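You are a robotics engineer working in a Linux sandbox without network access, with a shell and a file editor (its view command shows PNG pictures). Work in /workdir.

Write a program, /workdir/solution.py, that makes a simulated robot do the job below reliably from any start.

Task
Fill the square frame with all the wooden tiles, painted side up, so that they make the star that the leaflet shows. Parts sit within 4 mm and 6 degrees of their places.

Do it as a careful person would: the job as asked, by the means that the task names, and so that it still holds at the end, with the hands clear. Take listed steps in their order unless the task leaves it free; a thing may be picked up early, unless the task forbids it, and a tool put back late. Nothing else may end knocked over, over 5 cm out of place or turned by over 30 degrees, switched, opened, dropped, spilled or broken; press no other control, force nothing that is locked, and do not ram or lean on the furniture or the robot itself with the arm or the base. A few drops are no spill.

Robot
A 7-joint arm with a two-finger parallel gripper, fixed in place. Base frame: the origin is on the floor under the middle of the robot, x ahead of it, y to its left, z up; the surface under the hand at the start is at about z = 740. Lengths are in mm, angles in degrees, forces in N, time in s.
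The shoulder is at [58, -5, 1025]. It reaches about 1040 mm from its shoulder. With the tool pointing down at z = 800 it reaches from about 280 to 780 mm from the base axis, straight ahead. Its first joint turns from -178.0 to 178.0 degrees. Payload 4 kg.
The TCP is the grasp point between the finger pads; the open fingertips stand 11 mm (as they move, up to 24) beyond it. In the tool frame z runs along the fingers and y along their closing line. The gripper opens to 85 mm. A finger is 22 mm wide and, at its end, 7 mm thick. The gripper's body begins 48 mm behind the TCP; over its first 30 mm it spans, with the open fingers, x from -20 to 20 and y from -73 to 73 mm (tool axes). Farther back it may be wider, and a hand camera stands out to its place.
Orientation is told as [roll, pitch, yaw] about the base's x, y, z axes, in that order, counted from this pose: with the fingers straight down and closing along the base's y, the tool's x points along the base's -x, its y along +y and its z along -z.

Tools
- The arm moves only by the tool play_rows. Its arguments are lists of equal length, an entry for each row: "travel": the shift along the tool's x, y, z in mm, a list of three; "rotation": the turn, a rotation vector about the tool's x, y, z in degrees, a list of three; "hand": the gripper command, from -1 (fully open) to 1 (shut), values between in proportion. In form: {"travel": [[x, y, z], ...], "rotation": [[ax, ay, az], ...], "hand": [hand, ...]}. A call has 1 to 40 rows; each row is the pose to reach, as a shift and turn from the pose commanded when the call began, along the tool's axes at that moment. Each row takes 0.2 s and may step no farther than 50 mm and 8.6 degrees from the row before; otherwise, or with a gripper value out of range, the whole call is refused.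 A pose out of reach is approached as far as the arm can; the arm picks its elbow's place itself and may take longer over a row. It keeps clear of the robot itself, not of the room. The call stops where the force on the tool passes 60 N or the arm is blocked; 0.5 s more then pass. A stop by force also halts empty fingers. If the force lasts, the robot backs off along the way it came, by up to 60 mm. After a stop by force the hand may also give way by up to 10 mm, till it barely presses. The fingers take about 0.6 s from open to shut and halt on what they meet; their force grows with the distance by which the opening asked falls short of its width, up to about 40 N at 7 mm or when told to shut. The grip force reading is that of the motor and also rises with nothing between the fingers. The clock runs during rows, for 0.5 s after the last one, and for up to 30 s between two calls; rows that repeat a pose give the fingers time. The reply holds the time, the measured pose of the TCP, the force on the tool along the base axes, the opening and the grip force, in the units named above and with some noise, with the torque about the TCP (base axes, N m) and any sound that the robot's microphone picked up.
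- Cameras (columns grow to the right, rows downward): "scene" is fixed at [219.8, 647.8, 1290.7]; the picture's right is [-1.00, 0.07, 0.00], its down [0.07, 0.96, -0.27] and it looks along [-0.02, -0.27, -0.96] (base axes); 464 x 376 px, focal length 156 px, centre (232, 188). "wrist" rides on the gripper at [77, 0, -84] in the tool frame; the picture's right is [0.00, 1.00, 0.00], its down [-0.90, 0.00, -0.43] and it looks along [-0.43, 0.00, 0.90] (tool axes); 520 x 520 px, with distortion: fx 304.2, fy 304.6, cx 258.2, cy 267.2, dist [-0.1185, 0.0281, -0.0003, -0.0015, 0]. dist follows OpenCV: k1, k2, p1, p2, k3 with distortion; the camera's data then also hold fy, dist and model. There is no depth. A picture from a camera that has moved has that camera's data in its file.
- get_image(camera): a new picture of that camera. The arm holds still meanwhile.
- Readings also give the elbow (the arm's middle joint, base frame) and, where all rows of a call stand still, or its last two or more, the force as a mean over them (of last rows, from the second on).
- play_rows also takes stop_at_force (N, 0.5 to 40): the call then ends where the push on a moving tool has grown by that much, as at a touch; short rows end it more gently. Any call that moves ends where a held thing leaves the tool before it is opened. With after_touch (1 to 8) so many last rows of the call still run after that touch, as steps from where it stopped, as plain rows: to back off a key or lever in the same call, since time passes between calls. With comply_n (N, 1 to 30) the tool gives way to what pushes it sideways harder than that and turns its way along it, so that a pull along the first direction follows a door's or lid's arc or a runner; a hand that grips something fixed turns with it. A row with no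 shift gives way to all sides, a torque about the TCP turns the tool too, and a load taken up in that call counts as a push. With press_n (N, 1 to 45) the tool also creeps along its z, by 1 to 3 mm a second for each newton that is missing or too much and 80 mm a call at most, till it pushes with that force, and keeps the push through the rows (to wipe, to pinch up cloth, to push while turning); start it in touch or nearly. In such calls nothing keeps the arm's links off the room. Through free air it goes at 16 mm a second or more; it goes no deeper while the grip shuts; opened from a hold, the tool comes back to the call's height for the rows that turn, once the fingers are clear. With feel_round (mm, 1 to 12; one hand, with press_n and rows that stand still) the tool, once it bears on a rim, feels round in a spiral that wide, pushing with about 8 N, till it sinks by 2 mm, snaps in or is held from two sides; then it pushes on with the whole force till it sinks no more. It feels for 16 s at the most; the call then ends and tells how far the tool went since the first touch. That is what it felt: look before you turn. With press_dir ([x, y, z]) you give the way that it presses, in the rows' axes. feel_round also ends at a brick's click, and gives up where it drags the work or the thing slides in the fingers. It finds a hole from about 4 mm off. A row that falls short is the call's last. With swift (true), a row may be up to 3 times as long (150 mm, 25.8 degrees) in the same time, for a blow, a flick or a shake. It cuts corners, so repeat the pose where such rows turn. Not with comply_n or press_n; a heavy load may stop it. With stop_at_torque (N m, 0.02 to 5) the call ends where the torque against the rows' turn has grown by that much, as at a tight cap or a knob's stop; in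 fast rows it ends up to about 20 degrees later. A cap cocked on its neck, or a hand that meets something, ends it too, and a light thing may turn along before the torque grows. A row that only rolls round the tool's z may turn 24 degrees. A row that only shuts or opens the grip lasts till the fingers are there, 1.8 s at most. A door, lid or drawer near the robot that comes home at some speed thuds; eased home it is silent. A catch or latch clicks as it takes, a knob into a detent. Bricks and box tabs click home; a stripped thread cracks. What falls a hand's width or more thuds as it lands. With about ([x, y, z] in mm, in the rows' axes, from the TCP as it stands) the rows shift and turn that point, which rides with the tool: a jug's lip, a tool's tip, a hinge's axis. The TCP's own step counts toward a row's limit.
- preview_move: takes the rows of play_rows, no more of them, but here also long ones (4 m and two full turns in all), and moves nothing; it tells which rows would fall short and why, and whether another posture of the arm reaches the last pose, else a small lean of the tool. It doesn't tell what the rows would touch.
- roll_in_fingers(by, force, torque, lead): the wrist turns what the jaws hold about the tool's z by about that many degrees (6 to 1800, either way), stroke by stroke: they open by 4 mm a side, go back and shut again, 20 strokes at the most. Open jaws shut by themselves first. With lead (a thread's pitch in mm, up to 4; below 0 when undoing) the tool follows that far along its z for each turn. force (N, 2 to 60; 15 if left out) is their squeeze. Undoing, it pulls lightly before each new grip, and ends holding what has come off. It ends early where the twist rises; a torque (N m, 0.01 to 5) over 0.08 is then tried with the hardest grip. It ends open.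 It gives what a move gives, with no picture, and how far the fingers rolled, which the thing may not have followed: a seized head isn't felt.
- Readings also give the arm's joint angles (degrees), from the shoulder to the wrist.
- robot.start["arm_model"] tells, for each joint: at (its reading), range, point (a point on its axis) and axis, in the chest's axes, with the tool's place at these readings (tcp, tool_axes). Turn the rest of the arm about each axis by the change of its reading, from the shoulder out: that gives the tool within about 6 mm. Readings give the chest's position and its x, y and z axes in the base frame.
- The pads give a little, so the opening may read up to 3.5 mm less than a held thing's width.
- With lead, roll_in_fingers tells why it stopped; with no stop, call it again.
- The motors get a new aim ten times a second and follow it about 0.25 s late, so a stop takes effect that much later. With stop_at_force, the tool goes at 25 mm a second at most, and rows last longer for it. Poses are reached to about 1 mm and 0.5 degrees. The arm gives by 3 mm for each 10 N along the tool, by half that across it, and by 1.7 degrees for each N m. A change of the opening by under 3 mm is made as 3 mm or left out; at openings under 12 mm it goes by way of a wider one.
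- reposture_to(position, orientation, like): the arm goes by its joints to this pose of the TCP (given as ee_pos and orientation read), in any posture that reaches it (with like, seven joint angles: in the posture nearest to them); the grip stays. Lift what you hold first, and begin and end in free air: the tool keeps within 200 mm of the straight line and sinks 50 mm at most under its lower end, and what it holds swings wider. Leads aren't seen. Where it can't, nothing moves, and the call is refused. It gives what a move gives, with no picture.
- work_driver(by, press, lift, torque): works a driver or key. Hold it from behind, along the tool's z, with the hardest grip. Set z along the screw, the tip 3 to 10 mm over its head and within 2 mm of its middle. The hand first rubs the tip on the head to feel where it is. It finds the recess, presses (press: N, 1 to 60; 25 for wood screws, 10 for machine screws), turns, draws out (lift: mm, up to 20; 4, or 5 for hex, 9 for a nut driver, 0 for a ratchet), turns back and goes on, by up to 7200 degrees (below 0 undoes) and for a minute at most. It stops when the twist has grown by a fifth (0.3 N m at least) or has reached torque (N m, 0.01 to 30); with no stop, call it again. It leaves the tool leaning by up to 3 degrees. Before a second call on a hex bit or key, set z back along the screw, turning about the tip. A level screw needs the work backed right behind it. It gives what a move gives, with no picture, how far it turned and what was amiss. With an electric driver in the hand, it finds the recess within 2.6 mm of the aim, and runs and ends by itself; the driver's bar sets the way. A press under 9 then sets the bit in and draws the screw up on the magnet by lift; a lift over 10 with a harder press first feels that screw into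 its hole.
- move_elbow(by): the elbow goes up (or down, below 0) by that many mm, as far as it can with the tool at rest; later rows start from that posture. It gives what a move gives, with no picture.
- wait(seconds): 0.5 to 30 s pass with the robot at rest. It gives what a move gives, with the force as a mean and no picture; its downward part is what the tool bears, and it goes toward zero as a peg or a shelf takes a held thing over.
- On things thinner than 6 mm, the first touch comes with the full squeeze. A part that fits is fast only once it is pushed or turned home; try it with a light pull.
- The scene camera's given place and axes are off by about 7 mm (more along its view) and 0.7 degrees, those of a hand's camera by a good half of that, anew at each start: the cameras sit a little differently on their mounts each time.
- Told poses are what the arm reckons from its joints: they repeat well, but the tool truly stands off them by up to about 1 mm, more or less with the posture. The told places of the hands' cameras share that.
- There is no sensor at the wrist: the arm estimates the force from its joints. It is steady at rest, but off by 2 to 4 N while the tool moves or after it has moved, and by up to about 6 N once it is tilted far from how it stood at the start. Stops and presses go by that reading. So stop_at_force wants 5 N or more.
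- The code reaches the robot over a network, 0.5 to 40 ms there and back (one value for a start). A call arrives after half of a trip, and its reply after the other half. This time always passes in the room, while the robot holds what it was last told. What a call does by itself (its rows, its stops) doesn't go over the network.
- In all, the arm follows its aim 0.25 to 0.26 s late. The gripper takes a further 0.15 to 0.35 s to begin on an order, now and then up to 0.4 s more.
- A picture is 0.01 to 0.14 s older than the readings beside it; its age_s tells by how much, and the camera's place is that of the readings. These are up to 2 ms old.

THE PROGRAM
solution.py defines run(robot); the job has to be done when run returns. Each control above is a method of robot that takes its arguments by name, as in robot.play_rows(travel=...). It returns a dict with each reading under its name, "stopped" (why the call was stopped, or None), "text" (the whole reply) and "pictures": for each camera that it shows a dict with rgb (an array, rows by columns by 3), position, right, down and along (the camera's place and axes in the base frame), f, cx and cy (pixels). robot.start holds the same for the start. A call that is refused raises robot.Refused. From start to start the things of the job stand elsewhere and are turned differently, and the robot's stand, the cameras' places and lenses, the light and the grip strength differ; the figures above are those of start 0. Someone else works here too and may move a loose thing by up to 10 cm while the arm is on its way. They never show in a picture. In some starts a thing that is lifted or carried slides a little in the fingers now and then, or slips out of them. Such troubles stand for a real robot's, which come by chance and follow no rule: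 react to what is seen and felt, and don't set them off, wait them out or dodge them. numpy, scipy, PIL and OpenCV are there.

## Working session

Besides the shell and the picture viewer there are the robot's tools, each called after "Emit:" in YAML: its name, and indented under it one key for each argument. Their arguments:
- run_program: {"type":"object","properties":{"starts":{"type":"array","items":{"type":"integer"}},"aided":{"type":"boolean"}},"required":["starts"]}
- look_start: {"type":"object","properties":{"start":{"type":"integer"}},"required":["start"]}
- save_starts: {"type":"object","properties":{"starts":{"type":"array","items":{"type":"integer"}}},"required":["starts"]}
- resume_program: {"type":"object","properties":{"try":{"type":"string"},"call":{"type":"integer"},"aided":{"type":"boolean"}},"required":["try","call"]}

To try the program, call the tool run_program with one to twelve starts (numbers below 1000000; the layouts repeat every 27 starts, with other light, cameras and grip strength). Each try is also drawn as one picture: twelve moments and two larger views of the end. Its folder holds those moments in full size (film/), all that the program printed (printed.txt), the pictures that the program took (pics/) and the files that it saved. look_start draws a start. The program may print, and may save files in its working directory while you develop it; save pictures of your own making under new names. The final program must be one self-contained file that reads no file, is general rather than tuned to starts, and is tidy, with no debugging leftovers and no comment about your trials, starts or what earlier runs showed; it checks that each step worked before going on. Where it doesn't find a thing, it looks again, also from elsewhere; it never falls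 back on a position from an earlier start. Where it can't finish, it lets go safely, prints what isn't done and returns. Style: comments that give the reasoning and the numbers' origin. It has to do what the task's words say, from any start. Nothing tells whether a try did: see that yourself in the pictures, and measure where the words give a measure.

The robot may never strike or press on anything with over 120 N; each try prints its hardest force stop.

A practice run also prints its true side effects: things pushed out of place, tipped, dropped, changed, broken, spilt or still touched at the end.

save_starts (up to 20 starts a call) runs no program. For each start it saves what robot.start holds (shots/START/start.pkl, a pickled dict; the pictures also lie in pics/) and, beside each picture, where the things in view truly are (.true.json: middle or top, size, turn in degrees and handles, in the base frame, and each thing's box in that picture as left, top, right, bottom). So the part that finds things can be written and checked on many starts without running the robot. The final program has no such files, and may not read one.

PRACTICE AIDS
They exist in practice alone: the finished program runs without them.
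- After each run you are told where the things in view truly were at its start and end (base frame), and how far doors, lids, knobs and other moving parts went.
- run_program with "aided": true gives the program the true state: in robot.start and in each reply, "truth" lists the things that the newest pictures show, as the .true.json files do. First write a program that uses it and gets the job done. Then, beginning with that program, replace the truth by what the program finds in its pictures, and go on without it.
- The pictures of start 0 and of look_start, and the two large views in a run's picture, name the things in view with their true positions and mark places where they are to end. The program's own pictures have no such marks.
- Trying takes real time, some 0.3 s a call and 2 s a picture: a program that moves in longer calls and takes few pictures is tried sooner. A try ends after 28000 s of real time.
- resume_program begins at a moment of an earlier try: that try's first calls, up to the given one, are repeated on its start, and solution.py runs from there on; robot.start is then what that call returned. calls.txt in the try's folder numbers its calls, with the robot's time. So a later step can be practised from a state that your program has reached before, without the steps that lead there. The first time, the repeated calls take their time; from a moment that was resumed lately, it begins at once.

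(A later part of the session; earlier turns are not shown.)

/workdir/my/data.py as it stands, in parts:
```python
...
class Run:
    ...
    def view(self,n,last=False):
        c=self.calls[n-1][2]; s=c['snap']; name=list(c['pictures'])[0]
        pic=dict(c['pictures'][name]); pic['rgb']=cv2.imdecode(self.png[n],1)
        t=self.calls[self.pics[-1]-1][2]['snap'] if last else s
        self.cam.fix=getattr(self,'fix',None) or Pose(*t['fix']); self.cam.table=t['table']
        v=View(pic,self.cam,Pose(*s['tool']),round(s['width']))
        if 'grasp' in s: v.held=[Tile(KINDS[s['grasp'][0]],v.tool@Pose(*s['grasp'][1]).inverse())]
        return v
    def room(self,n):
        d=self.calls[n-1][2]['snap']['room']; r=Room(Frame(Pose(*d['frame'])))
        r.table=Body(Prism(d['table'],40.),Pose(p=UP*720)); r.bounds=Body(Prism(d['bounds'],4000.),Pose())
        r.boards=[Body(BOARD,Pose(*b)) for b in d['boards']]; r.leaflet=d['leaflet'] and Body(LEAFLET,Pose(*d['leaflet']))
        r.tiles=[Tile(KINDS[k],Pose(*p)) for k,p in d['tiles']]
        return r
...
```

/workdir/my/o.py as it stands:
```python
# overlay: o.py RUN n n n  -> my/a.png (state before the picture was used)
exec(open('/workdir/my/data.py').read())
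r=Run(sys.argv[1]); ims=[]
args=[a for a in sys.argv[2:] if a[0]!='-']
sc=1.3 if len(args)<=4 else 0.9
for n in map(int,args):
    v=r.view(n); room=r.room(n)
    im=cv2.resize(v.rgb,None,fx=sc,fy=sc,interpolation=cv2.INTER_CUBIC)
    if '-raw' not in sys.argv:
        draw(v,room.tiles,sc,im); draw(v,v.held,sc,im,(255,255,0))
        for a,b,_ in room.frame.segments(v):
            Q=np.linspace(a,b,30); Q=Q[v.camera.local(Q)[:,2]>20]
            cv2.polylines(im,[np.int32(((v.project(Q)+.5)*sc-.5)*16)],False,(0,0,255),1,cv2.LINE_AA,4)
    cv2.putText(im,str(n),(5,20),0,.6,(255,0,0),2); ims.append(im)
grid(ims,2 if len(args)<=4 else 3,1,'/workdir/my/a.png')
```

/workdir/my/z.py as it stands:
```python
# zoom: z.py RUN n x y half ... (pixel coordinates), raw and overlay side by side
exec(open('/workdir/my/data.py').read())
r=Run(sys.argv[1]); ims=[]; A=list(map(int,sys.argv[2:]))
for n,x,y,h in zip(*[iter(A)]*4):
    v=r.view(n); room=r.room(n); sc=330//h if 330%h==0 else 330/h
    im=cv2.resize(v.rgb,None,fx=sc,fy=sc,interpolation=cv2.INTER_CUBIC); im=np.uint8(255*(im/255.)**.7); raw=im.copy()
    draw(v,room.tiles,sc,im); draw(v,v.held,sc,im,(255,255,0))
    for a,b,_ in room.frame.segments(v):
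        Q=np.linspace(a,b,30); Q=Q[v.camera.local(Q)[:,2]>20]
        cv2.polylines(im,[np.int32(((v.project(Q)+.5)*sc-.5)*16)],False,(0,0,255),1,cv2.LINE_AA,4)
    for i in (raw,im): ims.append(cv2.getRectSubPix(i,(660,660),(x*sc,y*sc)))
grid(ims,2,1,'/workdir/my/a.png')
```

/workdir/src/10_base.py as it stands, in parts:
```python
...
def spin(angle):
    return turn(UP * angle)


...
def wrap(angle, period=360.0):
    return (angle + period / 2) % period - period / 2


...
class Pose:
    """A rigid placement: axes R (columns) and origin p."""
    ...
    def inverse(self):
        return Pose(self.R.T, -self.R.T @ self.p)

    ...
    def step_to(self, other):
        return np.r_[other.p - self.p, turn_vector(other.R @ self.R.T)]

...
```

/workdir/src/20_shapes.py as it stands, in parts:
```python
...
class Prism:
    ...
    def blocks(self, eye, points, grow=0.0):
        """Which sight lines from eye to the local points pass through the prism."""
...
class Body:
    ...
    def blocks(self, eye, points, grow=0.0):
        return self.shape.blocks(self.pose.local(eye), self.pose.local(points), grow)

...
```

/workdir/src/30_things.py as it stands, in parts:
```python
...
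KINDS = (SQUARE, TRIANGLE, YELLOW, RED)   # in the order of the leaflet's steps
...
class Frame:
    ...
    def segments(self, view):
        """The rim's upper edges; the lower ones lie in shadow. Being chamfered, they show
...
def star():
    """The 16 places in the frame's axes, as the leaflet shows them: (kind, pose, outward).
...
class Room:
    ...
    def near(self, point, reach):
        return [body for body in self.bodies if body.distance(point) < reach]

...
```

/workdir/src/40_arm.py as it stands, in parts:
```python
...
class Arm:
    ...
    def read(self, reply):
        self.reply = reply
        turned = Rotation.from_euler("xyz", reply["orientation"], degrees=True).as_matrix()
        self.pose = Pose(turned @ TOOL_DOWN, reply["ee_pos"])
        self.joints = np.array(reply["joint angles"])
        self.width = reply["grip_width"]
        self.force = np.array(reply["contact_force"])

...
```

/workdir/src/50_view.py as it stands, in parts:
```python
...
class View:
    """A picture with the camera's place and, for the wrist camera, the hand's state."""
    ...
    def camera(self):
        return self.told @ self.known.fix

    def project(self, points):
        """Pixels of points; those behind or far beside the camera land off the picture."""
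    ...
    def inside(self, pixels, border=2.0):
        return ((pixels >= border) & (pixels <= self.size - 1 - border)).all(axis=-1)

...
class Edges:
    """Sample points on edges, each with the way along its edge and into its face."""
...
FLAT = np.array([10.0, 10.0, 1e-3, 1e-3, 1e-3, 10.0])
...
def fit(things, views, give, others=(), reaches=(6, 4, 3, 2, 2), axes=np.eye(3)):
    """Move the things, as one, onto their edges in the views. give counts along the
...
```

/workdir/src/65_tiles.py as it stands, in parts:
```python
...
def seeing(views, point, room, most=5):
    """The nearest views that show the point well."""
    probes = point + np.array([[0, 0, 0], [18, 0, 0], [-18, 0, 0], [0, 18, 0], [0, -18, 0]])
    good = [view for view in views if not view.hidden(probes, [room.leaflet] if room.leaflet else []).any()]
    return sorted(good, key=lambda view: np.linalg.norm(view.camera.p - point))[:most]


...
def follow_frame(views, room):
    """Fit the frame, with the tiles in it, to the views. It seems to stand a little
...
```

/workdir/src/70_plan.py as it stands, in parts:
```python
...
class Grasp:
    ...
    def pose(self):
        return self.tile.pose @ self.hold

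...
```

View /workdir/runs/010_start16/film.png

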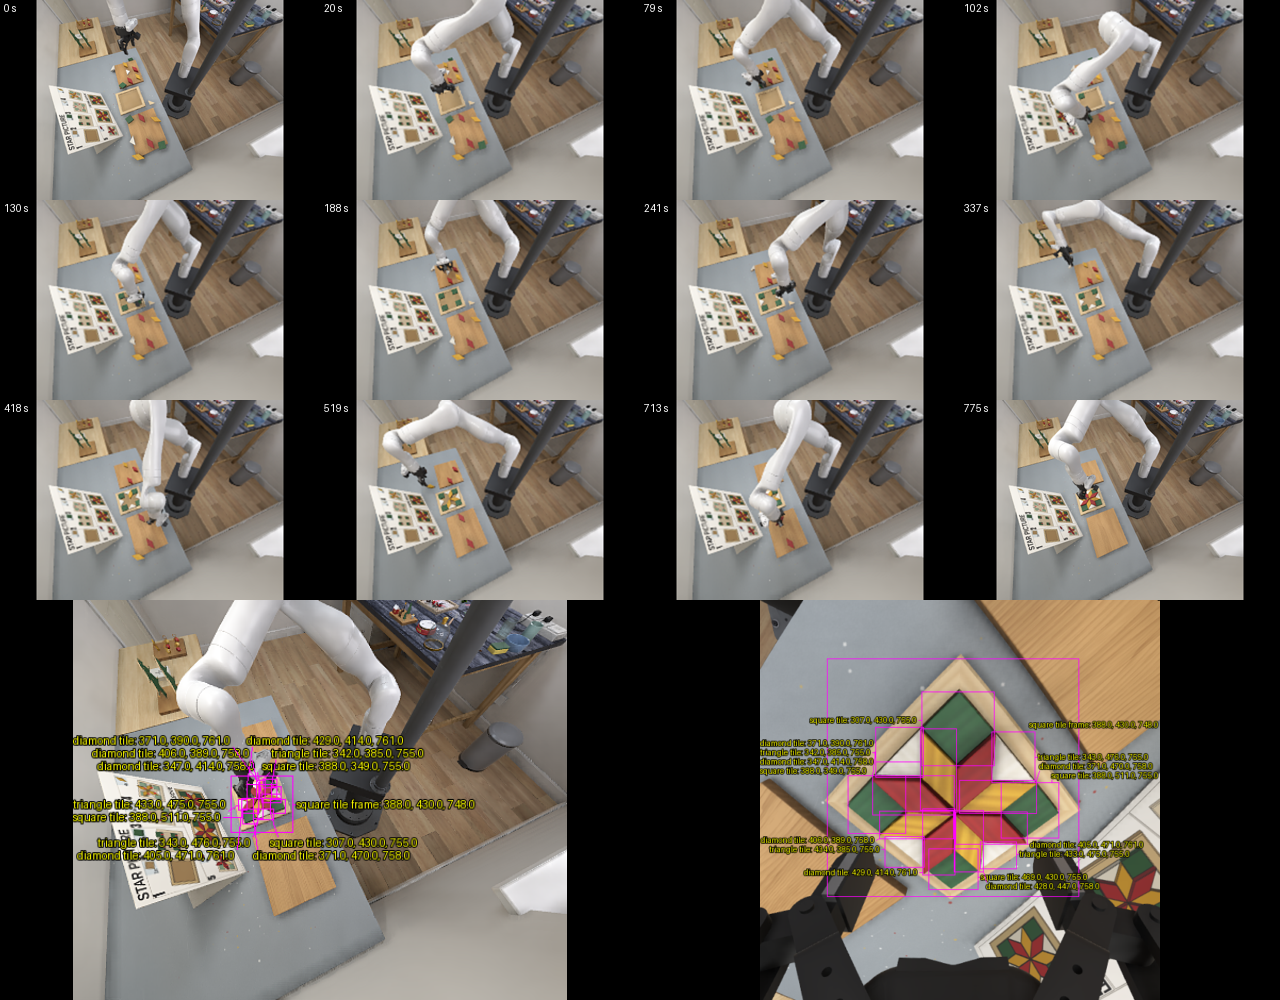

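```bash
cd /workdir && grep -h "held" runs/010*/log.txt | cut -c1-130 | awk '$4<0.8 || $5>$4+0.05'; python3 - <<'E'
exec(open('/workdir/my/data.py').read())
r=Run('010_start16')
for i in (261,262,263,264,349,350): c=r.calls[i-1]; print(i,c[0],len(c[1]['travel']),c[2].get('ee_pos'),c[2].get('orientation'),c[2]['stopped'],c[2]['contact_force'],c[2]['grip_width'],c[2]['t'])
print(r.calls[348][2]['text'][-300:]); print(r.calls[349][2]['text'][-300:])
E
grep "^\[3[6-9][0-9]" runs/010_start16/log.txt | cut -c1-170 | head -20; python3 my/z.py 010_start16 265 260 320 110 347 260 320 110
```

```text
[85 164] held 0.71 0.70 [-0.27 -0.35 -0.05  0.   -0.   -0.08] [ 0.05 -0.35 -0.57 -0.    0.44 -0.07]
[274 500] held 0.78 0.86 [-1.13  0.1  -0.    0.    0.   -0.05] [ 0.76  0.24 -2.14 -0.07 -4.17 -0.16]
[290 530] held 0.85 0.93 [ 1.3  -0.52  0.03 -0.   -0.    0.04] [ 0.88 -0.14  0.78  0.01  2.79 -0.66]
[305 558] held 0.79 0.79 [ 0.22 -0.14  0.01  0.   -0.   -0.06] [-0.   -0.14  0.44 -0.29 -1.   -0.22]
[55 105] held 0.75 0.79 [-0.01 -0.05 -0.05 -0.   -0.    0.31] [ 0.41  0.02 -0.7   0.01  0.28  0.06]
[148 269] held 0.70 0.87 [ 0.47 -1.17 -0.01  0.   -0.   -0.21] [ 1.67  0.01 -3.01  0.   -0.07 -0.19]
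[250 452] held 0.76 0.82 [ 0.73  0.31 -0.01 -0.   -0.    0.45] [  3.58  -0.12  -0.36  -0.16 -24.33  -1.36]
[265 480] held 0.75 0.88 [ 0.75  0.26 -0.01  0.    0.    0.  ] [ 2.71  0.06 -2.85 -0.02 -5.77  0.25]
[42 94] held 0.73 0.74 [ 0.12  0.3  -0.03  0.   -0.   -0.28] [ 0.6   0.43 -0.86  0.01  0.26 -0.05]
[57 119] held 0.69 0.72 [ 0.17  0.46 -0.04  0.   -0.   -0.11] [ 0.51  0.44 -0.6   0.01  0.53  0.03]
[99 194] held 0.77 0.77 [ 0.12  0.21 -0.03 -0.   -0.    0.05] [ 0.24  0.16 -0.11  0.   -1.55  0.1 ]
[159 296] held 0.72 0.73 [-0.01  0.6  -0.03  0.   -0.   -0.02] [ 0.39  0.61 -0.69  0.01  0.96  0.1 ]
[226 419] held 0.76 0.77 [ 0.11 -0.11 -0.02 -0.   -0.    0.23] [ 0.28  0.1  -0.59 -0.02 -0.44 -0.03]
[272 499] held 0.79 0.77 [ 0.13  0.6   0.01 -0.    0.   -0.49] [ 0.26  0.24 -0.66  0.02 -0.52  0.05]
[341 639] held 0.70 0.93 [-0.56 -0.15 -0.   -0.   -0.    0.21] [ 0.61  0.38 -2.42 -0.03 -3.58  1.29]
[365 687] held 0.78 0.78 [-0.86  0.58  0.    0.   -0.   -0.1 ] [-0.97  0.43  0.34  0.01  0.06  0.07]
261 play_rows 1 [128.6, 759.6, 794.8] [0.0, 17.9, -144.9] None [-0.8, -0.7, -1.2] 32.9 473.4
262 play_rows 5 [128.4, 760.0, 814.4] [0.0, 17.8, -144.9] None [-1.1, -1.6, -1.5] 32.9 474.9
263 play_rows 2 [128.5, 760.0, 835.7] [0.0, 17.8, -144.9] None [-1.4, -1.5, 0.0] 32.9 475.9
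264 play_rows 16 [423.1, 441.7, 817.6] [-0.1, 18.1, -135.1] None [1.2, -1.7, 0.6] 32.9 479.7
349 play_rows 29 [369.3, 387.2, 813.3] [0.0, -0.2, -134.9] stopped in row 10: the held thing left the tool; the commanded pose is now the measured one [-1.2, 0.5, 0.6] 0.0 634.9
350 play_rows 4 [369.6, 387.1, 827.0] [0.0, -0.1, -134.9] None [-1.3, -0.6, 0.9] 0.0 636.2
, 14.2, 46.4, -18.1]
elbow: [273.3, 180.9, 1339.0]
joints allow a turn about the tool's z of: [220.0, -230.0]
chest position: [0.0, 0.1, 1024.9]
chest axes: [[1.0, 0.0, 0.0], [0.0, 1.0, 0.0], [0.0, 0.0, 1.0]]
stopped in row 10: the held thing left the tool; the commanded pose is now the measured one
 [0.0, -0.19, 0.01]
grip_width: 0.0
grasp_force: 35.0
joint angles: [41.3, 40.6, -15.8, 93.2, 13.8, 48.3, -17.7]
elbow: [268.1, 175.9, 1345.0]
joints allow a turn about the tool's z of: [220.0, -230.0]
chest position: [0.0, 0.1, 1024.9]
chest axes: [[1.0, 0.0, 0.0], [0.0, 1.0, 0.0], [0.0, 0.0, 1.0]]
[365 666] frame share 0.93 0.92 [ 0.16  0.14 -0.04 -0.    0.   -0.01]
[365 666] fetch: cost 0.8, of it release 0.0, fall 0 32.526911934581186 [ 0.33 -0.03 -0.94] [-0.31 -0.    0.95]
[367 673] take red diamond [369.8 387.5 769. ] tilt 28 cost 0.8 [ 0.33 -0.03 -0.94] 49.526911934581186
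[367 673]   follow red d 0.94 1.00 [-0.3   0.32  0.08 -0.02  0.03 -0.52]
[370 678] width 32.9 32.526911934581186 43.7
[373 681] held 0.86 0.87 [-0.18  0.59 -0.    0.   -0.   -0.52] [ 1.73  0.15 -3.34  0.01 -4.71 -0.04]
[373 681] set down [230. 546. 797.] fall 0 cost 0.0 [-0.31  0.    0.95]
[376 687]   touched False [0.1 0.1 0.6]
[387 708] take red diamond [228.2 558.4 769.5] tilt 0 cost 0.0 [ 0. -0. -1.] 49.526911934581186
[387 708]   follow red d 0.93 0.98 [ 0.22 -0.34  0.   -0.    0.    0.13]
[390 714] width 32.9 32.526911934581186 43.4
[394 719] held 0.88 0.89 [ 0.75 -0.11  0.01  0.   -0.   -0.27] [ 0.68 -0.12  0.15  0.   -0.28 -0.3 ]
[394 719] frame share 0.96 0.92 [-0.05  0.16 -0.04 -0.    0.   -0.09]
[396 727] lay red diamond least 1.6 lift 1.2 err [-0.37 -0.51 -0.19 -0.14  0.   -0.17] [-0.07  0.49 -0.19 -0.14  0.   -0.17] True high 1.0 [ 0.  -1.8 -1.3]
```

View /workdir/my/a.png

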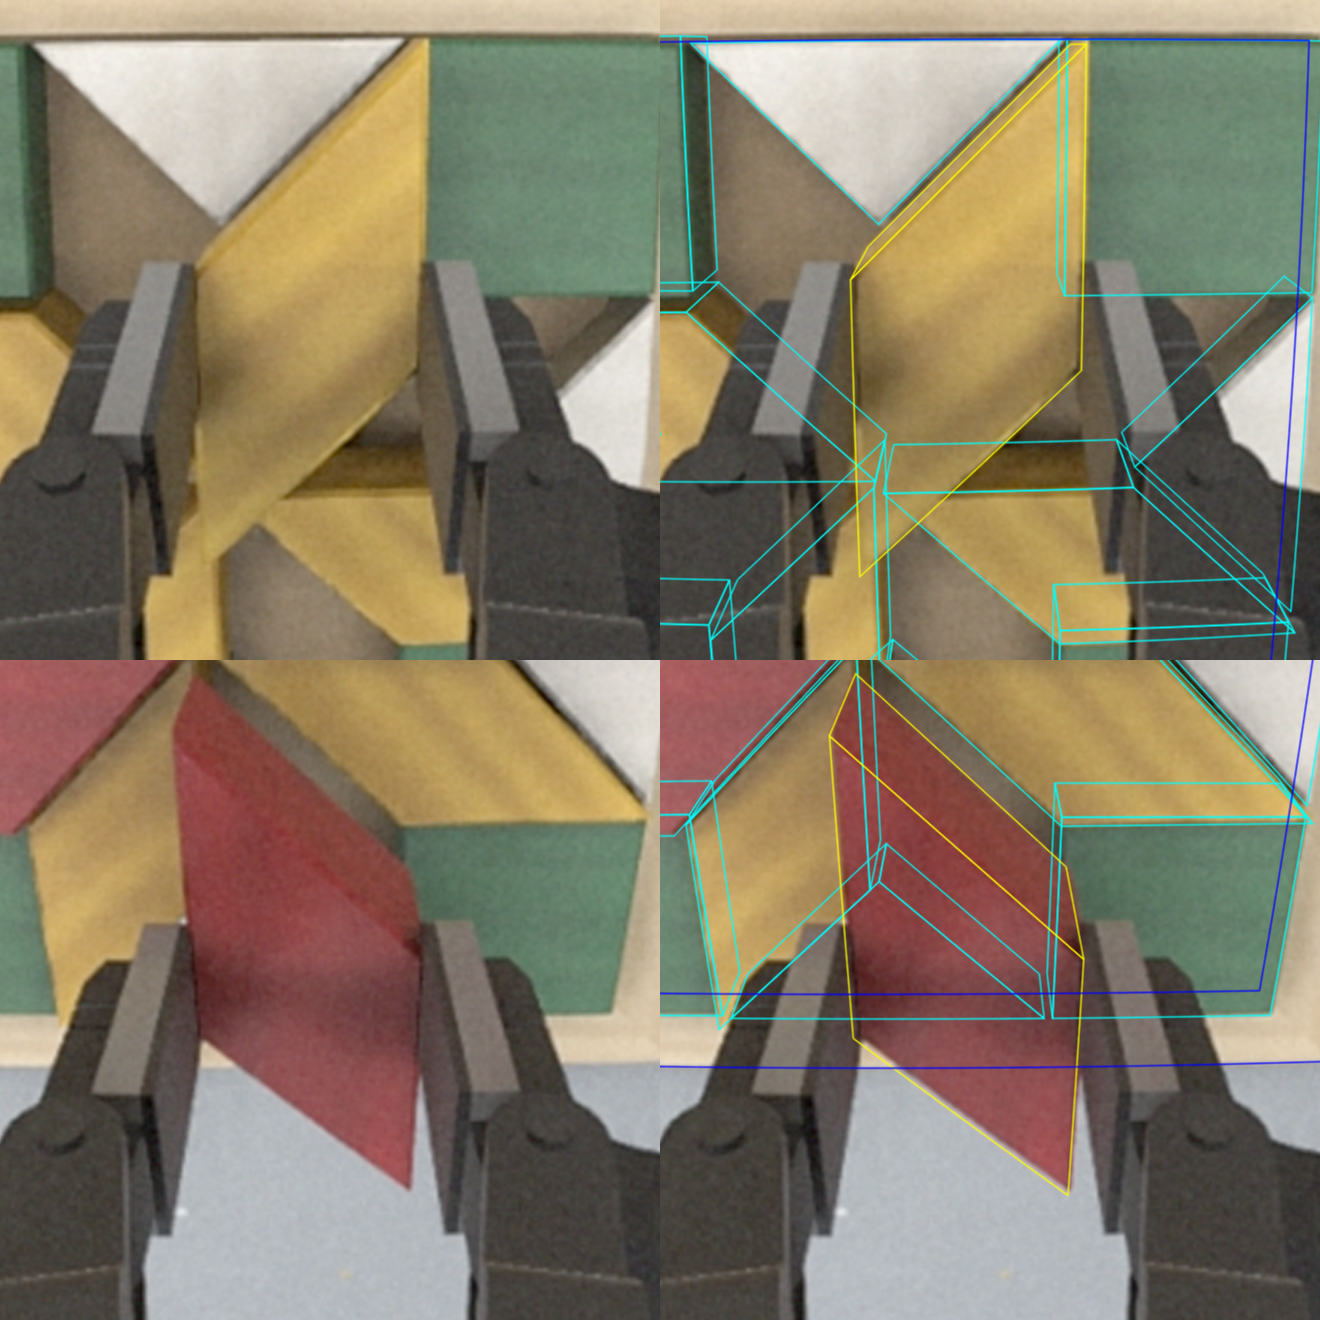

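```bash
cd /workdir && grep -B3 -A5 "^\[274 500\] held" runs/010_start1/log.txt | cut -c1-180; grep -B3 -A5 "^\[148 269\] held" runs/010_start16/log.txt | cut -c1-180;  grep -B3 -A5 "^\[341 639\] held" runs/010_start2/log.txt | cut -c1-180; grep -h "lay " runs/010*/log.txt | sed 's/.*lay //' | awk '{print}' | sed 's/err.*\] \(True\|False\)/\1/' | cut -c1-100 | head -60
```

```text
[267 488] take yellow diamond [177.9 753.1 766.5] tilt 0 cost 4.1 [-0.32  0.25 -0.91] 49.526911934581186
[267 488]   follow yello 0.94 1.00 [-0.03 -0.17  0.   -0.   -0.    0.22]
[270 495] width 32.8 32.526911934581186 33.2
[274 500] held 0.78 0.86 [-1.13  0.1  -0.    0.    0.   -0.05] [ 0.76  0.24 -2.14 -0.07 -4.17 -0.16]
[274 500] frame share 0.85 0.95 [ 0.14  0.04  0.02 -0.   -0.   -0.02]
[276 508] lay yellow diamond least 1.3 lift 5.2 err [ 0.42  0.32 -0.06  0.13  0.23  0.08] [ 0.22  0.12 -0.26  0.13  0.23  0.08] True high 5.0 [-0.1 -0.6  1. ]
[280 512] frame share 0.87 0.96 [-0.01 -0.13  0.15 -0.    0.   -0.04]
[280 512]   follow yello 0.94 1.00 [-0.5   0.44  0.   -0.    0.    0.73]
[280 512]   follow green 0.93 1.00 [ 0.26  0.65  0.   -0.    0.   -0.15]
[142 260] take white triangle [216.9 391.1 748. ] tilt 180 cost 1.2 [ 0.74  0.01 -0.67] 49.526911934581186
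[142 260]   follow white 0.84 0.88 [ 1.83 -0.25  0.05 -0.01 -0.12  0.06]
[145 267] width 32.5 32.526911934581186 43.9
[148 269] held 0.70 0.87 [ 0.47 -1.17 -0.01  0.   -0.   -0.21] [ 1.67  0.01 -3.01  0.   -0.07 -0.19]
[148 269] set down [251. 620. 791.] fall 63 cost 3.5 [-0.91 -0.24  0.33]
[151 278]   touched False [0.5 0.5 0.5]
[160 294] tile? white triangle [257. 612. 762.] 3 share 0.98 area 925 [253.6 611.7 764. ] 0
[163 301] take white triangle [253.6 611.7 764. ] tilt 0 cost 0.0 [ 0. -0. -1.] 49.526911934581186
[163 301]   follow white 0.94 0.92 [-0.2   0.11  0.   -0.   -0.   -0.06]
[335 630] take red diamond [260.3 641.  769.5] tilt 180 cost 1.1 [ 0.84  0.45 -0.31] 49.526911934581186
[335 630]   follow red d 0.60 0.54 [ 2.25  1.36 -0.03 -0.1   0.2   0.23]
[338 636] width 32.9 32.526911934581186 36.1
[341 639] held 0.70 0.93 [-0.56 -0.15 -0.   -0.   -0.    0.21] [ 0.61  0.38 -2.42 -0.03 -3.58  1.29]
[341 639] set down [226. 584. 799.] fall 51 cost 2.4 [ 0.8  -0.21  0.57]
[345 648]   touched False [ 0.2 -0.1  0.3]
[355 668] tile? red diamond [218. 573. 762.] 3 share 0.93 area 1983 [218.6 580.  769.5] 0
[358 676] take red diamond [218.6 580.  769.5] tilt 0 cost 0.0 [ 0. -0. -1.] 49.526911934581186
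[358 676]   follow red d 0.95 0.99 [0.3  0.24 0.   0.   0.   0.17]
green square least 1.6 lift 0.4 True high 0.4 [ 0.1 -1.1  1.2]
green square least 1.6 lift 0.4 True high 0.4 [-0.3 -1.2  0.4]
green square least 1.6 lift 0.4 True high 0.7 [-1.4 -0.7  0.3]
green square least 1.6 lift 0.4 True high 0.6 [ 0.2 -0.2  0.4]
white triangle least 1.6 lift 0.4 True high 0.8 [-0.6 -1.1  1.6]
white triangle least 1.7 lift 0.4 True high 0.7 [-0.1 -0.1  1.2]
white triangle least 1.6 lift 0.4 True high 0.3 [-1.8  0.2  0. ]
white triangle least 1.7 lift 0.4 True high 0.5 [-0.2 -0.3  0.5]
yellow diamond least 1.7 lift 2.4 True high 2.0 [-0.5 -0.9  0.9]
yellow diamond least 1.6 lift 2.0 True high 1.7 [-0.3 -0.8  0.7]
yellow diamond least 1.6 lift 1.6 True high 2.0 [-1.1 -0.6  1. ]
yellow diamond least 1.3 lift 5.2 True high 5.0 [-0.1 -0.6  1. ]
red diamond least 0.3 lift 1.2 True high 1.6 [-0.9 -0.5  3.5]
red diamond least -0.1 lift 0.8 True high 0.6 [ 0.5 -0.5  0.3]
red diamond least 0.9 lift 0.8 True high 0.8 [0.5 0.  1. ]
red diamond least 0.2 lift 1.2 True high 0.6 [-0.9 -0.3  1.5]
green square least 1.6 lift 0.4 True high 0.3 [-0.7 -1.1 -0.2]
green square least 1.6 lift 0.4 True high 0.8 [-0.8 -0.4 -0.1]
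green square least 1.6 lift 0.4 True high 0.7 [0.5 0.4 0.6]
green square least 1.6 lift 1.6 True high 2.3 [-0.7  0.6  0.3]
white triangle least 1.6 lift 0.4 True high 0.5 [-1.8  1.2  0.2]
white triangle least 1.6 lift 0.4 True high 0.4 [-0.8 -1.4  0.9]
white triangle least 1.7 lift 0.4 True high 0.7 [-1.3 -1.1  0.9]
white triangle least 1.6 lift 0.4 True high 0.5 [-0.3  0.5 -0.9]
yellow diamond least 1.6 lift 2.4 True high 2.1 [-1.2 -0.7 -0.2]
yellow diamond least 1.7 lift 1.2 True high 1.7 [ 0.1 -1.8 -1. ]
yellow diamond least 1.6 lift 2.0 True high 2.1 [-0.6 -1.6 -1.4]
yellow diamond least 1.6 lift 1.6 True high 1.7 [-0.5  0.7 -0.2]
red diamond least 0.2 lift 0.4 True high 0.5 [ 0.6 -2.1 -1.1]
red diamond least 0.8 lift 1.2 True high 1.5 [-1.6 -0.4 -0.9]
red diamond least 0.7 lift 0.4 False high 21.6 [-1.2  0.5  0.6]
red diamond least 1.6 lift 1.2 True high 1.0 [ 0.  -1.8 -1.3]
red diamond least 0.7 lift 1.2 True high 2.0 [-0.2 -1.1 -1.2]
green square least 1.6 lift 0.4 True high 0.2 [-0.8 -1.9  1.6]
green square least 1.6 lift 0.4 True high 0.8 [-0.9 -2.   0.3]
green square least 1.6 lift 0.4 True high 1.3 [-0.6 -0.6  1.7]
green square least 1.6 lift 2.8 True high 2.9 [-1.6 -0.7  1.7]
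white triangle least 1.7 lift 0.4 True high 0.3 [ 0.7 -1.5  2.3]
white triangle least 1.6 lift 0.4 True high 0.7 [-0.9  0.7  2.1]
white triangle least 1.6 lift 0.4 True high 0.4 [ 0.1 -1.3  2. ]
green square least 1.6 lift 0.4 True high 0.8 [-1.  -1.2  1.9]
white triangle least 1.6 lift 2.4 True high 2.2 [-0.6 -1.9  1.7]
yellow diamond least 1.6 lift 2.0 True high 2.2 [ 0.8 -0.7  2.8]
yellow diamond least 1.5 lift 1.6 True high 1.0 [-0.7 -1.4  1.1]
yellow diamond least 1.6 lift 2.0 True high 2.1 [ 1.1 -1.1  1.8]
yellow diamond least 1.2 lift 2.0 True high 2.2 [ 0.1 -1.8  2.2]
red diamond least 0.3 lift 0.8 True high 1.6 [-0.5 -0.9  0. ]
red diamond least 0.5 lift 0.8 True high 1.2 [-0.6 -0.4  2.4]
red diamond least 1.1 lift 0.4 True high 0.7 [-0.1 -1.   2.1]
red diamond least 0.6 lift 0.4 True high 0.4 [ 2.1 -1.1  2.8]
```

```bash
cd /workdir && sed -n '/^\[31 /,$p' runs/010_start2/log.txt | grep -v "frame share\|width\|follow" | cut -c1-150 | sed 's/err.*\] \(True\|False\)/\1/'
```

```text
(no output)
```

```bash
cd /workdir && cat > my/s.sh <<'E'
#!/bin/bash
# short story of a run
grep -v "frame share\|width\|follow\|frame?\|board?\|share 0.00\|touched False" runs/$1*/log.txt | sed 's/err.*\] \(True\|False\)/\1/' | awk '!($3=="held" && $5<$4+0.08)' | cut -c1-140
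E
chmod +x my/s.sh; my/s.sh 010_start2 | tail -n +18
```

```text
[33 59] tile? white triangle [270. 673. 762.] 5 share 0.98 area 1005 [268.4 672.5 764. ] 0
[35 84] take green square [362.7 607.3 764. ] tilt 0 cost 0.0 [-0.  0. -1.] 63.0
[44 99] lay green square least 1.6 lift 0.4 True high 0.2 [-0.8 -1.9  1.6]
[50 107] take green square [601.6  91.2 764. ] tilt 0 cost 0.0 [ 0. -0. -1.] 63.0
[59 124] lay green square least 1.6 lift 0.4 True high 0.8 [-0.9 -2.   0.3]
[71 144] take green square [555.9 404.4 759.3] tilt 34 cost 0.4 [ 0.39 -0.39 -0.83] 63.0
[80 160] lay green square least 1.6 lift 0.4 True high 1.3 [-0.6 -0.6  1.7]
[92 182] take green square [ 38.5 687.9 759.6] tilt 24 cost 1.6 [ 0.17 -0.01 -0.99] 63.0
[101 199] lay green square least 1.6 lift 2.8 True high 2.9 [-1.6 -0.7  1.7]
[107 207] take white triangle [268.4 672.5 764. ] tilt 0 cost 0.0 [-0.  0. -1.] 49.526911934581186
[116 224] lay white triangle least 1.7 lift 0.4 True high 0.3 [ 0.7 -1.5  2.3]
[122 233] take white triangle [593.3 229.1 764. ] tilt 0 cost 0.0 [ 0.  0. -1.] 49.526911934581186
[131 251] lay white triangle least 1.6 lift 0.4 True high 0.7 [-0.9  0.7  2.1]
[137 258] take white triangle [758.4 212.  764. ] tilt 0 cost 0.6 [ 0.1   0.   -0.99] 49.526911934581186
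[146 277] lay white triangle least 1.6 lift 0.4 True high 0.4 [ 0.1 -1.3  2. ]
[152 286] take green square [424.  382.1 755.5] tilt 0 cost 1.7 [-0. -0. -1.] 52.0
[161 302] lay green square least 1.6 lift 0.4 True high 0.8 [-1.  -1.2  1.9]
[174 325] take white triangle [205.4 453.3 755.4] tilt 38 cost 3.0 [ 0.06  0.46 -0.88] 43.526911934581186
[183 343] lay white triangle least 1.6 lift 2.4 True high 2.2 [-0.6 -1.9  1.7]
[189 352] take yellow diamond [622.8 322.1 766.5] tilt 0 cost 0.0 [ 0.  0. -1.] 49.526911934581186
[198 369] lay yellow diamond least 1.6 lift 2.0 True high 2.2 [ 0.8 -0.7  2.8]
[204 377] take yellow diamond [109.5 580.  766.5] tilt 0 cost 0.0 [-0.  0. -1.] 49.526911934581186
[213 396] lay yellow diamond least 1.5 lift 1.6 True high 1.0 [-0.7 -1.4  1.1]
[219 406] take yellow diamond [659.1 164.6 766.5] tilt 0 cost 0.0 [-0. -0. -1.] 49.526911934581186
[228 426] lay yellow diamond least 1.6 lift 2.0 True high 2.1 [ 1.1 -1.1  1.8]
[234 434] take yellow diamond [156.1 771.8 766.5] tilt 0 cost 3.5 [-0.14  0.27 -0.95] 49.526911934581186
[243 452] lay yellow diamond least 1.2 lift 2.0 True high 2.2 [ 0.1 -1.8  2.2]
[250 464] take red diamond [312.2 557.4 769.5] tilt 0 cost 0.0 [ 0.  0. -1.] 49.526911934581186
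[259 482] lay red diamond least 0.3 lift 0.8 True high 1.6 [-0.5 -0.9  0. ]
[265 488] take red diamond [528.2 293.3 769.5] tilt 0 cost 0.0 [ 0. -0. -1.] 49.526911934581186
[274 508] lay red diamond least 0.5 lift 0.8 True high 1.2 [-0.6 -0.4  2.4]
[280 517] take red diamond [134.7 699.3 769.5] tilt 0 cost 0.0 [-0.  0. -1.] 49.526911934581186
[289 537] lay red diamond least 1.1 lift 0.4 True high 0.7 [-0.1 -1.   2.1]
[293 542] TROUBLE: no green square can be taken
[305 568] fetch: cost 2.1, of it release 1.1, fall 35 27.0 [ 0.17 -0.18 -0.97] [-0.22  0.82  0.53]
[308 576] take red diamond [486.5 119.  757. ] tilt 92 cost 1.0 [ 0.17 -0.18 -0.97] 44.0
[314 585] set down [298. 596. 802.] fall 35 cost 1.1 [-0.22  0.82  0.53]
[326 610] tile? red diamond [262. 640. 762.] 3 share 0.76 area 1009 [260.5 640.9 771.6] 177
[332 620] fetch: cost 4.5, of it release 3.3, fall 54 32.526911934581186 [ 0.84  0.45 -0.31] [ 0.8  -0.21  0.57]
[335 630] take red diamond [260.3 641.  769.5] tilt 180 cost 1.1 [ 0.84  0.45 -0.31] 49.526911934581186
[341 639] held 0.70 0.93 [-0.56 -0.15 -0.   -0.   -0.    0.21] [ 0.61  0.38 -2.42 -0.03 -3.58  1.29]
[341 639] set down [226. 584. 799.] fall 51 cost 2.4 [ 0.8  -0.21  0.57]
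[355 668] tile? red diamond [218. 573. 762.] 3 share 0.93 area 1983 [218.6 580.  769.5] 0
[358 676] take red diamond [218.6 580.  769.5] tilt 0 cost 0.0 [ 0. -0. -1.] 49.526911934581186
[367 696] lay red diamond least 0.6 lift 0.4 True high 0.4 [ 2.1 -1.1  2.8]
```

```bash
cd /workdir && python3 - <<'E'
exec(open('/workdir/my/data.py').read())
r=Run('010_start2'); print([n for n in r.pics if 298<n<345])
E
python3 my/o.py 010_start2 301 303 305 308 314 322 324 326 335
```

```text
[299, 301, 303, 305, 308, 314, 322, 324, 326, 328, 330, 332, 335, 341]
```

View /workdir/my/a.png

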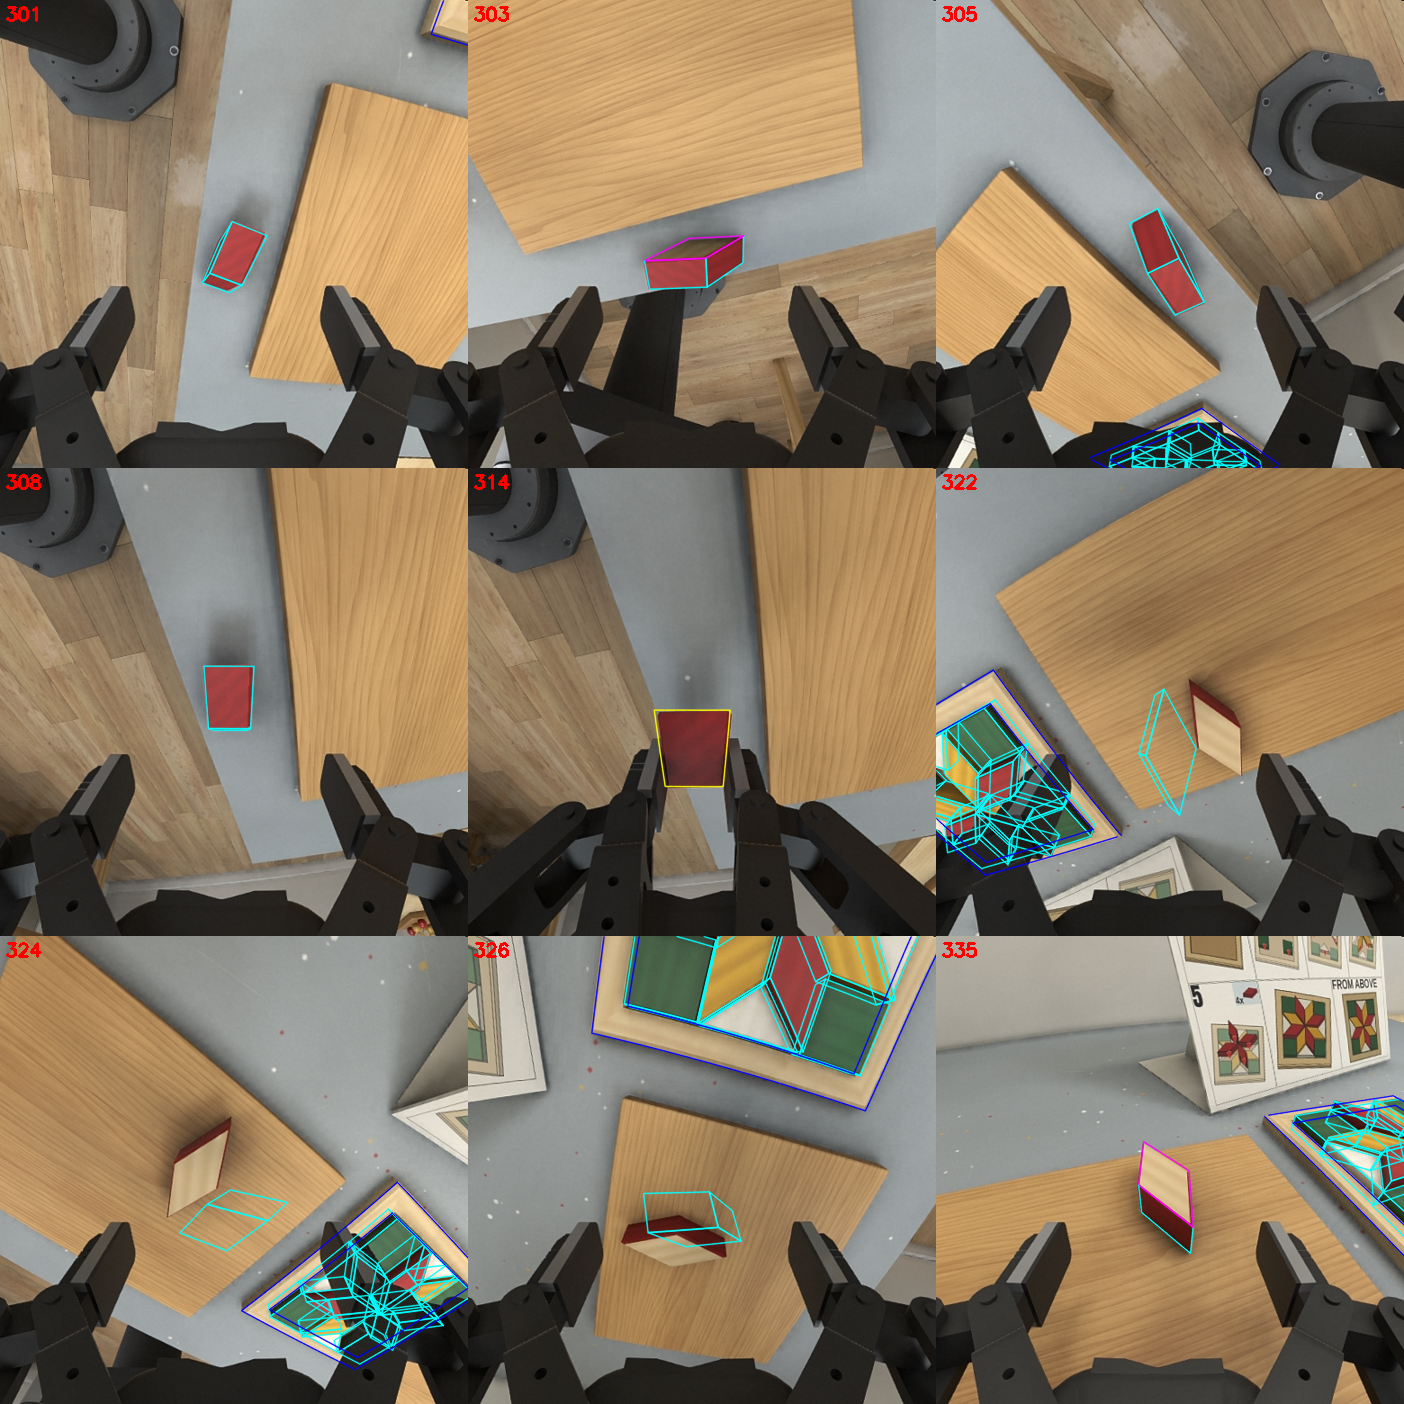

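```bash
cd /workdir && cat > my/res7.py <<'E'
exec(open('/workdir/my/data.py').read())
note=lambda *a:None
def hidden(self, points, bodies=()):
    out, eye = ~self.inside(self.project(points)), self.camera.p
    for body in bodies: out |= body.blocks(eye, points, GROW)
    for finger in self.fingers: out |= finger.blocks(eye, points, 1.0)
    return out
View.hidden=hidden
for name in sys.argv[1:]:
  r=Run(name)
  GROW=1.2
  fin=r.room(r.pics[-1]); V=[r.view(n) for n in r.pics[-3:]]; follow_frame(V,fin)
  for t in fin.framed: fit([t],V,FLAT,[b for b in fin.bodies if b is not t])
  ref=[(t.kind,fin.frame.pose.inverse()@t.pose) for t in fin.framed]
  print(name,'final offsets',np.array([min(np.linalg.norm(p.p-q.p) for k2,q,o in star() if k2 is k) for k,p in ref]).round(1))
  for GROW in (0.3,1.2,2.0):
    E=[]
    for i,n in enumerate(r.pics):
        s=r.calls[n-1][2].get('snap',{})
        if 'room' not in s or 'grasp' in s or 'grasp' not in r.calls[r.pics[i-1]-1][2]['snap']: continue
        v=r.view(n); room=r.room(n)
        if np.linalg.norm(v.tool.p-room.frame.pose.p)>150: continue
        for t in room.framed:
            q=min((p for k,p in ref if k is t.kind),key=lambda p:np.linalg.norm(room.frame.pose(p.p)-t.pose.p)); t.ref=q
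            t.pose=room.frame.pose@Pose(spin(wrap(q.yaw+room.frame.pose.yaw-t.pose.yaw,t.kind.period)+t.pose.yaw-room.frame.pose.yaw),q.p)
        follow_frame([v],room)
        for t in room.framed:
            if np.linalg.norm((t.pose.p-v.tool.p)[:2])<80 and seeing([v],t.pose.p,room):
                b=t.pose; oth=[x for x in room.near(t.pose.p,80) if x is not t]; cnt=len(Edges(t.segments(v),v,oth).points)
                sh=fit([t],[v],FLAT,oth); d=b.step_to(t.pose); t.pose=b; E.append((np.linalg.norm(d[:2]),abs(d[5]),sh,cnt,n,KINDS.index(t.kind)))
    E=np.array(E); print(GROW,len(E),np.percentile(E[:,0],[50,90,100]),np.percentile(E[:,1],[50,90,100]),np.percentile(E[:,2],[0,5,50])); print('   ',E[(E[:,0]>1.1)|(E[:,2]<.6)].round(2).tolist())
E
python3 my/res7.py 010_start2 010_start16 010_start1/../010_start1
```

```text
010_start2 final offsets [2.6 3.  2.5 1.7 2.  1.6 2.2 1.7 2.  2.6 1.9 1.9 1.7 1.2 1.1 1.2]
0.3 74 [0.42 1.23 1.87] [0.22 0.65 1.16] [0.61 0.68 0.9 ]
    [[1.23, 0.12, 0.9, 99.0, 63.0, 0.0], [1.38, 1.16, 0.91, 72.0, 105.0, 0.0], [1.25, 0.3, 0.94, 94.0, 120.0, 0.0], [1.62, 0.22, 0.88, 96.0, 150.0, 0.0], [1.4, 0.16, 0.68, 72.0, 150.0, 0.0], [1.74, 0.39, 0.61, 54.0, 217.0, 0.0], [1.87, 0.03, 0.92, 79.0, 217.0, 2.0], [1.23, 0.1, 0.61, 54.0, 232.0, 0.0], [1.22, 0.91, 0.91, 63.0, 232.0, 0.0]]
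1.2 74 [0.47 1.23 1.9 ] [0.2  0.66 1.16] [0.   0.65 0.9 ]
    [[1.23, 0.12, 0.9, 99.0, 63.0, 0.0], [1.38, 1.16, 0.92, 72.0, 105.0, 0.0], [1.25, 0.3, 0.95, 93.0, 120.0, 0.0], [1.62, 0.15, 0.88, 94.0, 150.0, 0.0], [1.39, 0.15, 0.68, 72.0, 150.0, 0.0], [1.1, 0.64, 0.91, 63.0, 217.0, 0.0], [1.73, 0.39, 0.61, 36.0, 217.0, 0.0], [1.9, 0.07, 0.92, 74.0, 217.0, 2.0], [1.23, 0.09, 0.61, 44.0, 232.0, 0.0], [1.22, 0.91, 0.93, 62.0, 232.0, 0.0], [1.12, 0.28, 0.44, 18.0, 278.0, 0.0], [0.0, 0.0, 0.0, 0.0, 278.0, 1.0], [1.1, 0.49, 0.87, 35.0, 371.0, 0.0]]
2.0 74 [0.47 1.24 2.58] [0.18 0.62 1.16] [0.   0.7  0.89]
    [[1.23, 0.12, 0.9, 99.0, 63.0, 0.0], [1.38, 1.16, 0.91, 72.0, 105.0, 0.0], [1.24, 0.29, 0.95, 90.0, 120.0, 0.0], [1.61, 0.24, 0.88, 93.0, 150.0, 0.0], [1.39, 0.15, 0.68, 72.0, 150.0, 0.0], [1.11, 0.62, 0.93, 63.0, 217.0, 0.0], [1.74, 0.36, 0.79, 36.0, 217.0, 0.0], [1.9, 0.07, 0.92, 74.0, 217.0, 2.0], [1.25, 0.08, 0.6, 36.0, 232.0, 0.0], [1.22, 0.89, 0.92, 60.0, 232.0, 0.0], [1.13, 0.27, 0.78, 18.0, 278.0, 0.0], [0.0, 0.0, 0.0, 0.0, 278.0, 1.0], [2.58, 0.02, 0.59, 38.0, 293.0, 0.0], [1.12, 0.43, 0.87, 33.0, 371.0, 0.0]]
010_start16 final offsets [2.7 2.6 2.4 2.5 2.  2.1 2.5 2.7 1.7 1.6 1.7 1.5 1.9 2.5 0.8 1.6]
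0.3 79 [0.51 1.1  2.32] [0.26 1.04 5.62] [0.28 0.7  0.88]
    [[1.24, 0.07, 0.7, 72.0, 113.0, 0.0], [2.32, 2.7, 0.95, 106.0, 226.0, 2.0], [1.13, 0.42, 0.78, 18.0, 241.0, 1.0], [1.96, 2.8, 0.93, 104.0, 241.0, 2.0], [2.03, 2.86, 0.92, 95.0, 300.0, 2.0], [1.41, 0.24, 0.88, 41.0, 315.0, 1.0], [1.84, 2.75, 0.82, 36.0, 337.0, 2.0], [1.21, 5.62, 0.28, 77.0, 355.0, 1.0], [0.43, 0.04, 0.59, 105.0, 355.0, 2.0]]
1.2 79 [0.45 1.27 2.59] [0.27 1.04 2.97] [0.   0.6  0.88]
    [[1.25, 0.07, 0.7, 72.0, 113.0, 0.0], [2.34, 2.69, 0.95, 99.0, 226.0, 2.0], [1.11, 0.42, 0.78, 18.0, 241.0, 1.0], [2.04, 2.66, 0.93, 94.0, 241.0, 2.0], [1.36, 0.07, 0.61, 36.0, 256.0, 0.0], [2.02, 2.97, 0.9, 89.0, 300.0, 2.0], [2.55, 0.11, 0.61, 40.0, 315.0, 0.0], [1.44, 0.21, 0.89, 41.0, 315.0, 1.0], [1.79, 2.61, 0.9, 36.0, 337.0, 2.0], [1.12, 0.56, 0.79, 64.0, 355.0, 0.0], [2.59, 0.8, 0.26, 60.0, 355.0, 1.0], [0.17, 0.05, 0.58, 7.0, 415.0, 0.0], [0.8, 0.06, 0.46, 36.0, 415.0, 0.0], [0.0, 0.0, 0.0, 0.0, 415.0, 1.0]]
2.0 79 [0.41 1.27 2.54] [0.28 1.04 3.04] [0.   0.6  0.88]
    [[1.25, 0.07, 0.7, 72.0, 113.0, 0.0], [2.35, 2.68, 0.95, 99.0, 226.0, 2.0], [1.12, 0.42, 0.78, 18.0, 241.0, 1.0], [2.01, 2.66, 0.94, 91.0, 241.0, 2.0], [1.36, 0.07, 0.61, 36.0, 256.0, 0.0], [2.05, 3.04, 0.94, 87.0, 300.0, 2.0], [2.54, 0.1, 0.61, 37.0, 315.0, 0.0], [1.45, 0.15, 0.89, 39.0, 315.0, 1.0], [1.8, 2.6, 0.9, 36.0, 337.0, 2.0], [1.11, 0.47, 0.82, 56.0, 355.0, 0.0], [1.94, 0.78, 0.26, 58.0, 355.0, 1.0], [0.16, 0.05, 0.58, 7.0, 415.0, 0.0], [0.79, 0.06, 0.46, 18.0, 415.0, 0.0], [0.0, 0.0, 0.0, 0.0, 415.0, 1.0]]
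010_start1/../010_start1 final offsets [2.  2.2 2.6 2.  1.9 2.  1.1 1.8 1.9 1.4 1.8 2.6 1.3 1.  1.4 0.6]
0.3 72 [0.35 1.07 1.29] [0.27 0.75 0.94] [0.47 0.72 0.87]
    [[1.17, 0.34, 0.8, 99.0, 91.0, 0.0], [1.12, 0.22, 0.75, 94.0, 164.0, 0.0], [1.21, 0.19, 0.47, 72.0, 220.0, 0.0], [1.23, 0.19, 0.9, 64.0, 235.0, 0.0], [1.29, 0.87, 0.94, 72.0, 280.0, 2.0], [1.16, 0.45, 0.92, 75.0, 296.0, 2.0]]
1.2 72 [0.36 1.08 1.5 ] [0.26 0.65 0.91] [0.   0.7  0.87]
    [[1.17, 0.33, 0.83, 98.0, 91.0, 0.0], [1.1, 0.22, 0.76, 93.0, 164.0, 0.0], [1.2, 0.2, 0.47, 72.0, 220.0, 0.0], [1.23, 0.2, 0.91, 63.0, 235.0, 0.0], [1.31, 0.86, 0.94, 72.0, 280.0, 2.0], [1.14, 0.62, 0.93, 53.0, 296.0, 2.0], [1.5, 0.38, 0.61, 36.0, 341.0, 0.0], [0.0, 0.0, 0.0, 0.0, 341.0, 1.0]]
2.0 72 [0.39 1.05 1.5 ] [0.25 0.55 0.91] [0.   0.63 0.87]
    [[1.17, 0.33, 0.83, 98.0, 91.0, 0.0], [1.2, 0.2, 0.47, 72.0, 220.0, 0.0], [1.05, 0.33, 0.59, 36.0, 235.0, 0.0], [1.21, 0.21, 0.91, 61.0, 235.0, 0.0], [1.1, 0.35, 0.94, 74.0, 235.0, 2.0], [1.31, 0.86, 0.94, 72.0, 280.0, 2.0], [1.5, 0.53, 0.44, 18.0, 341.0, 0.0], [0.0, 0.0, 0.0, 0.0, 341.0, 1.0]]
```

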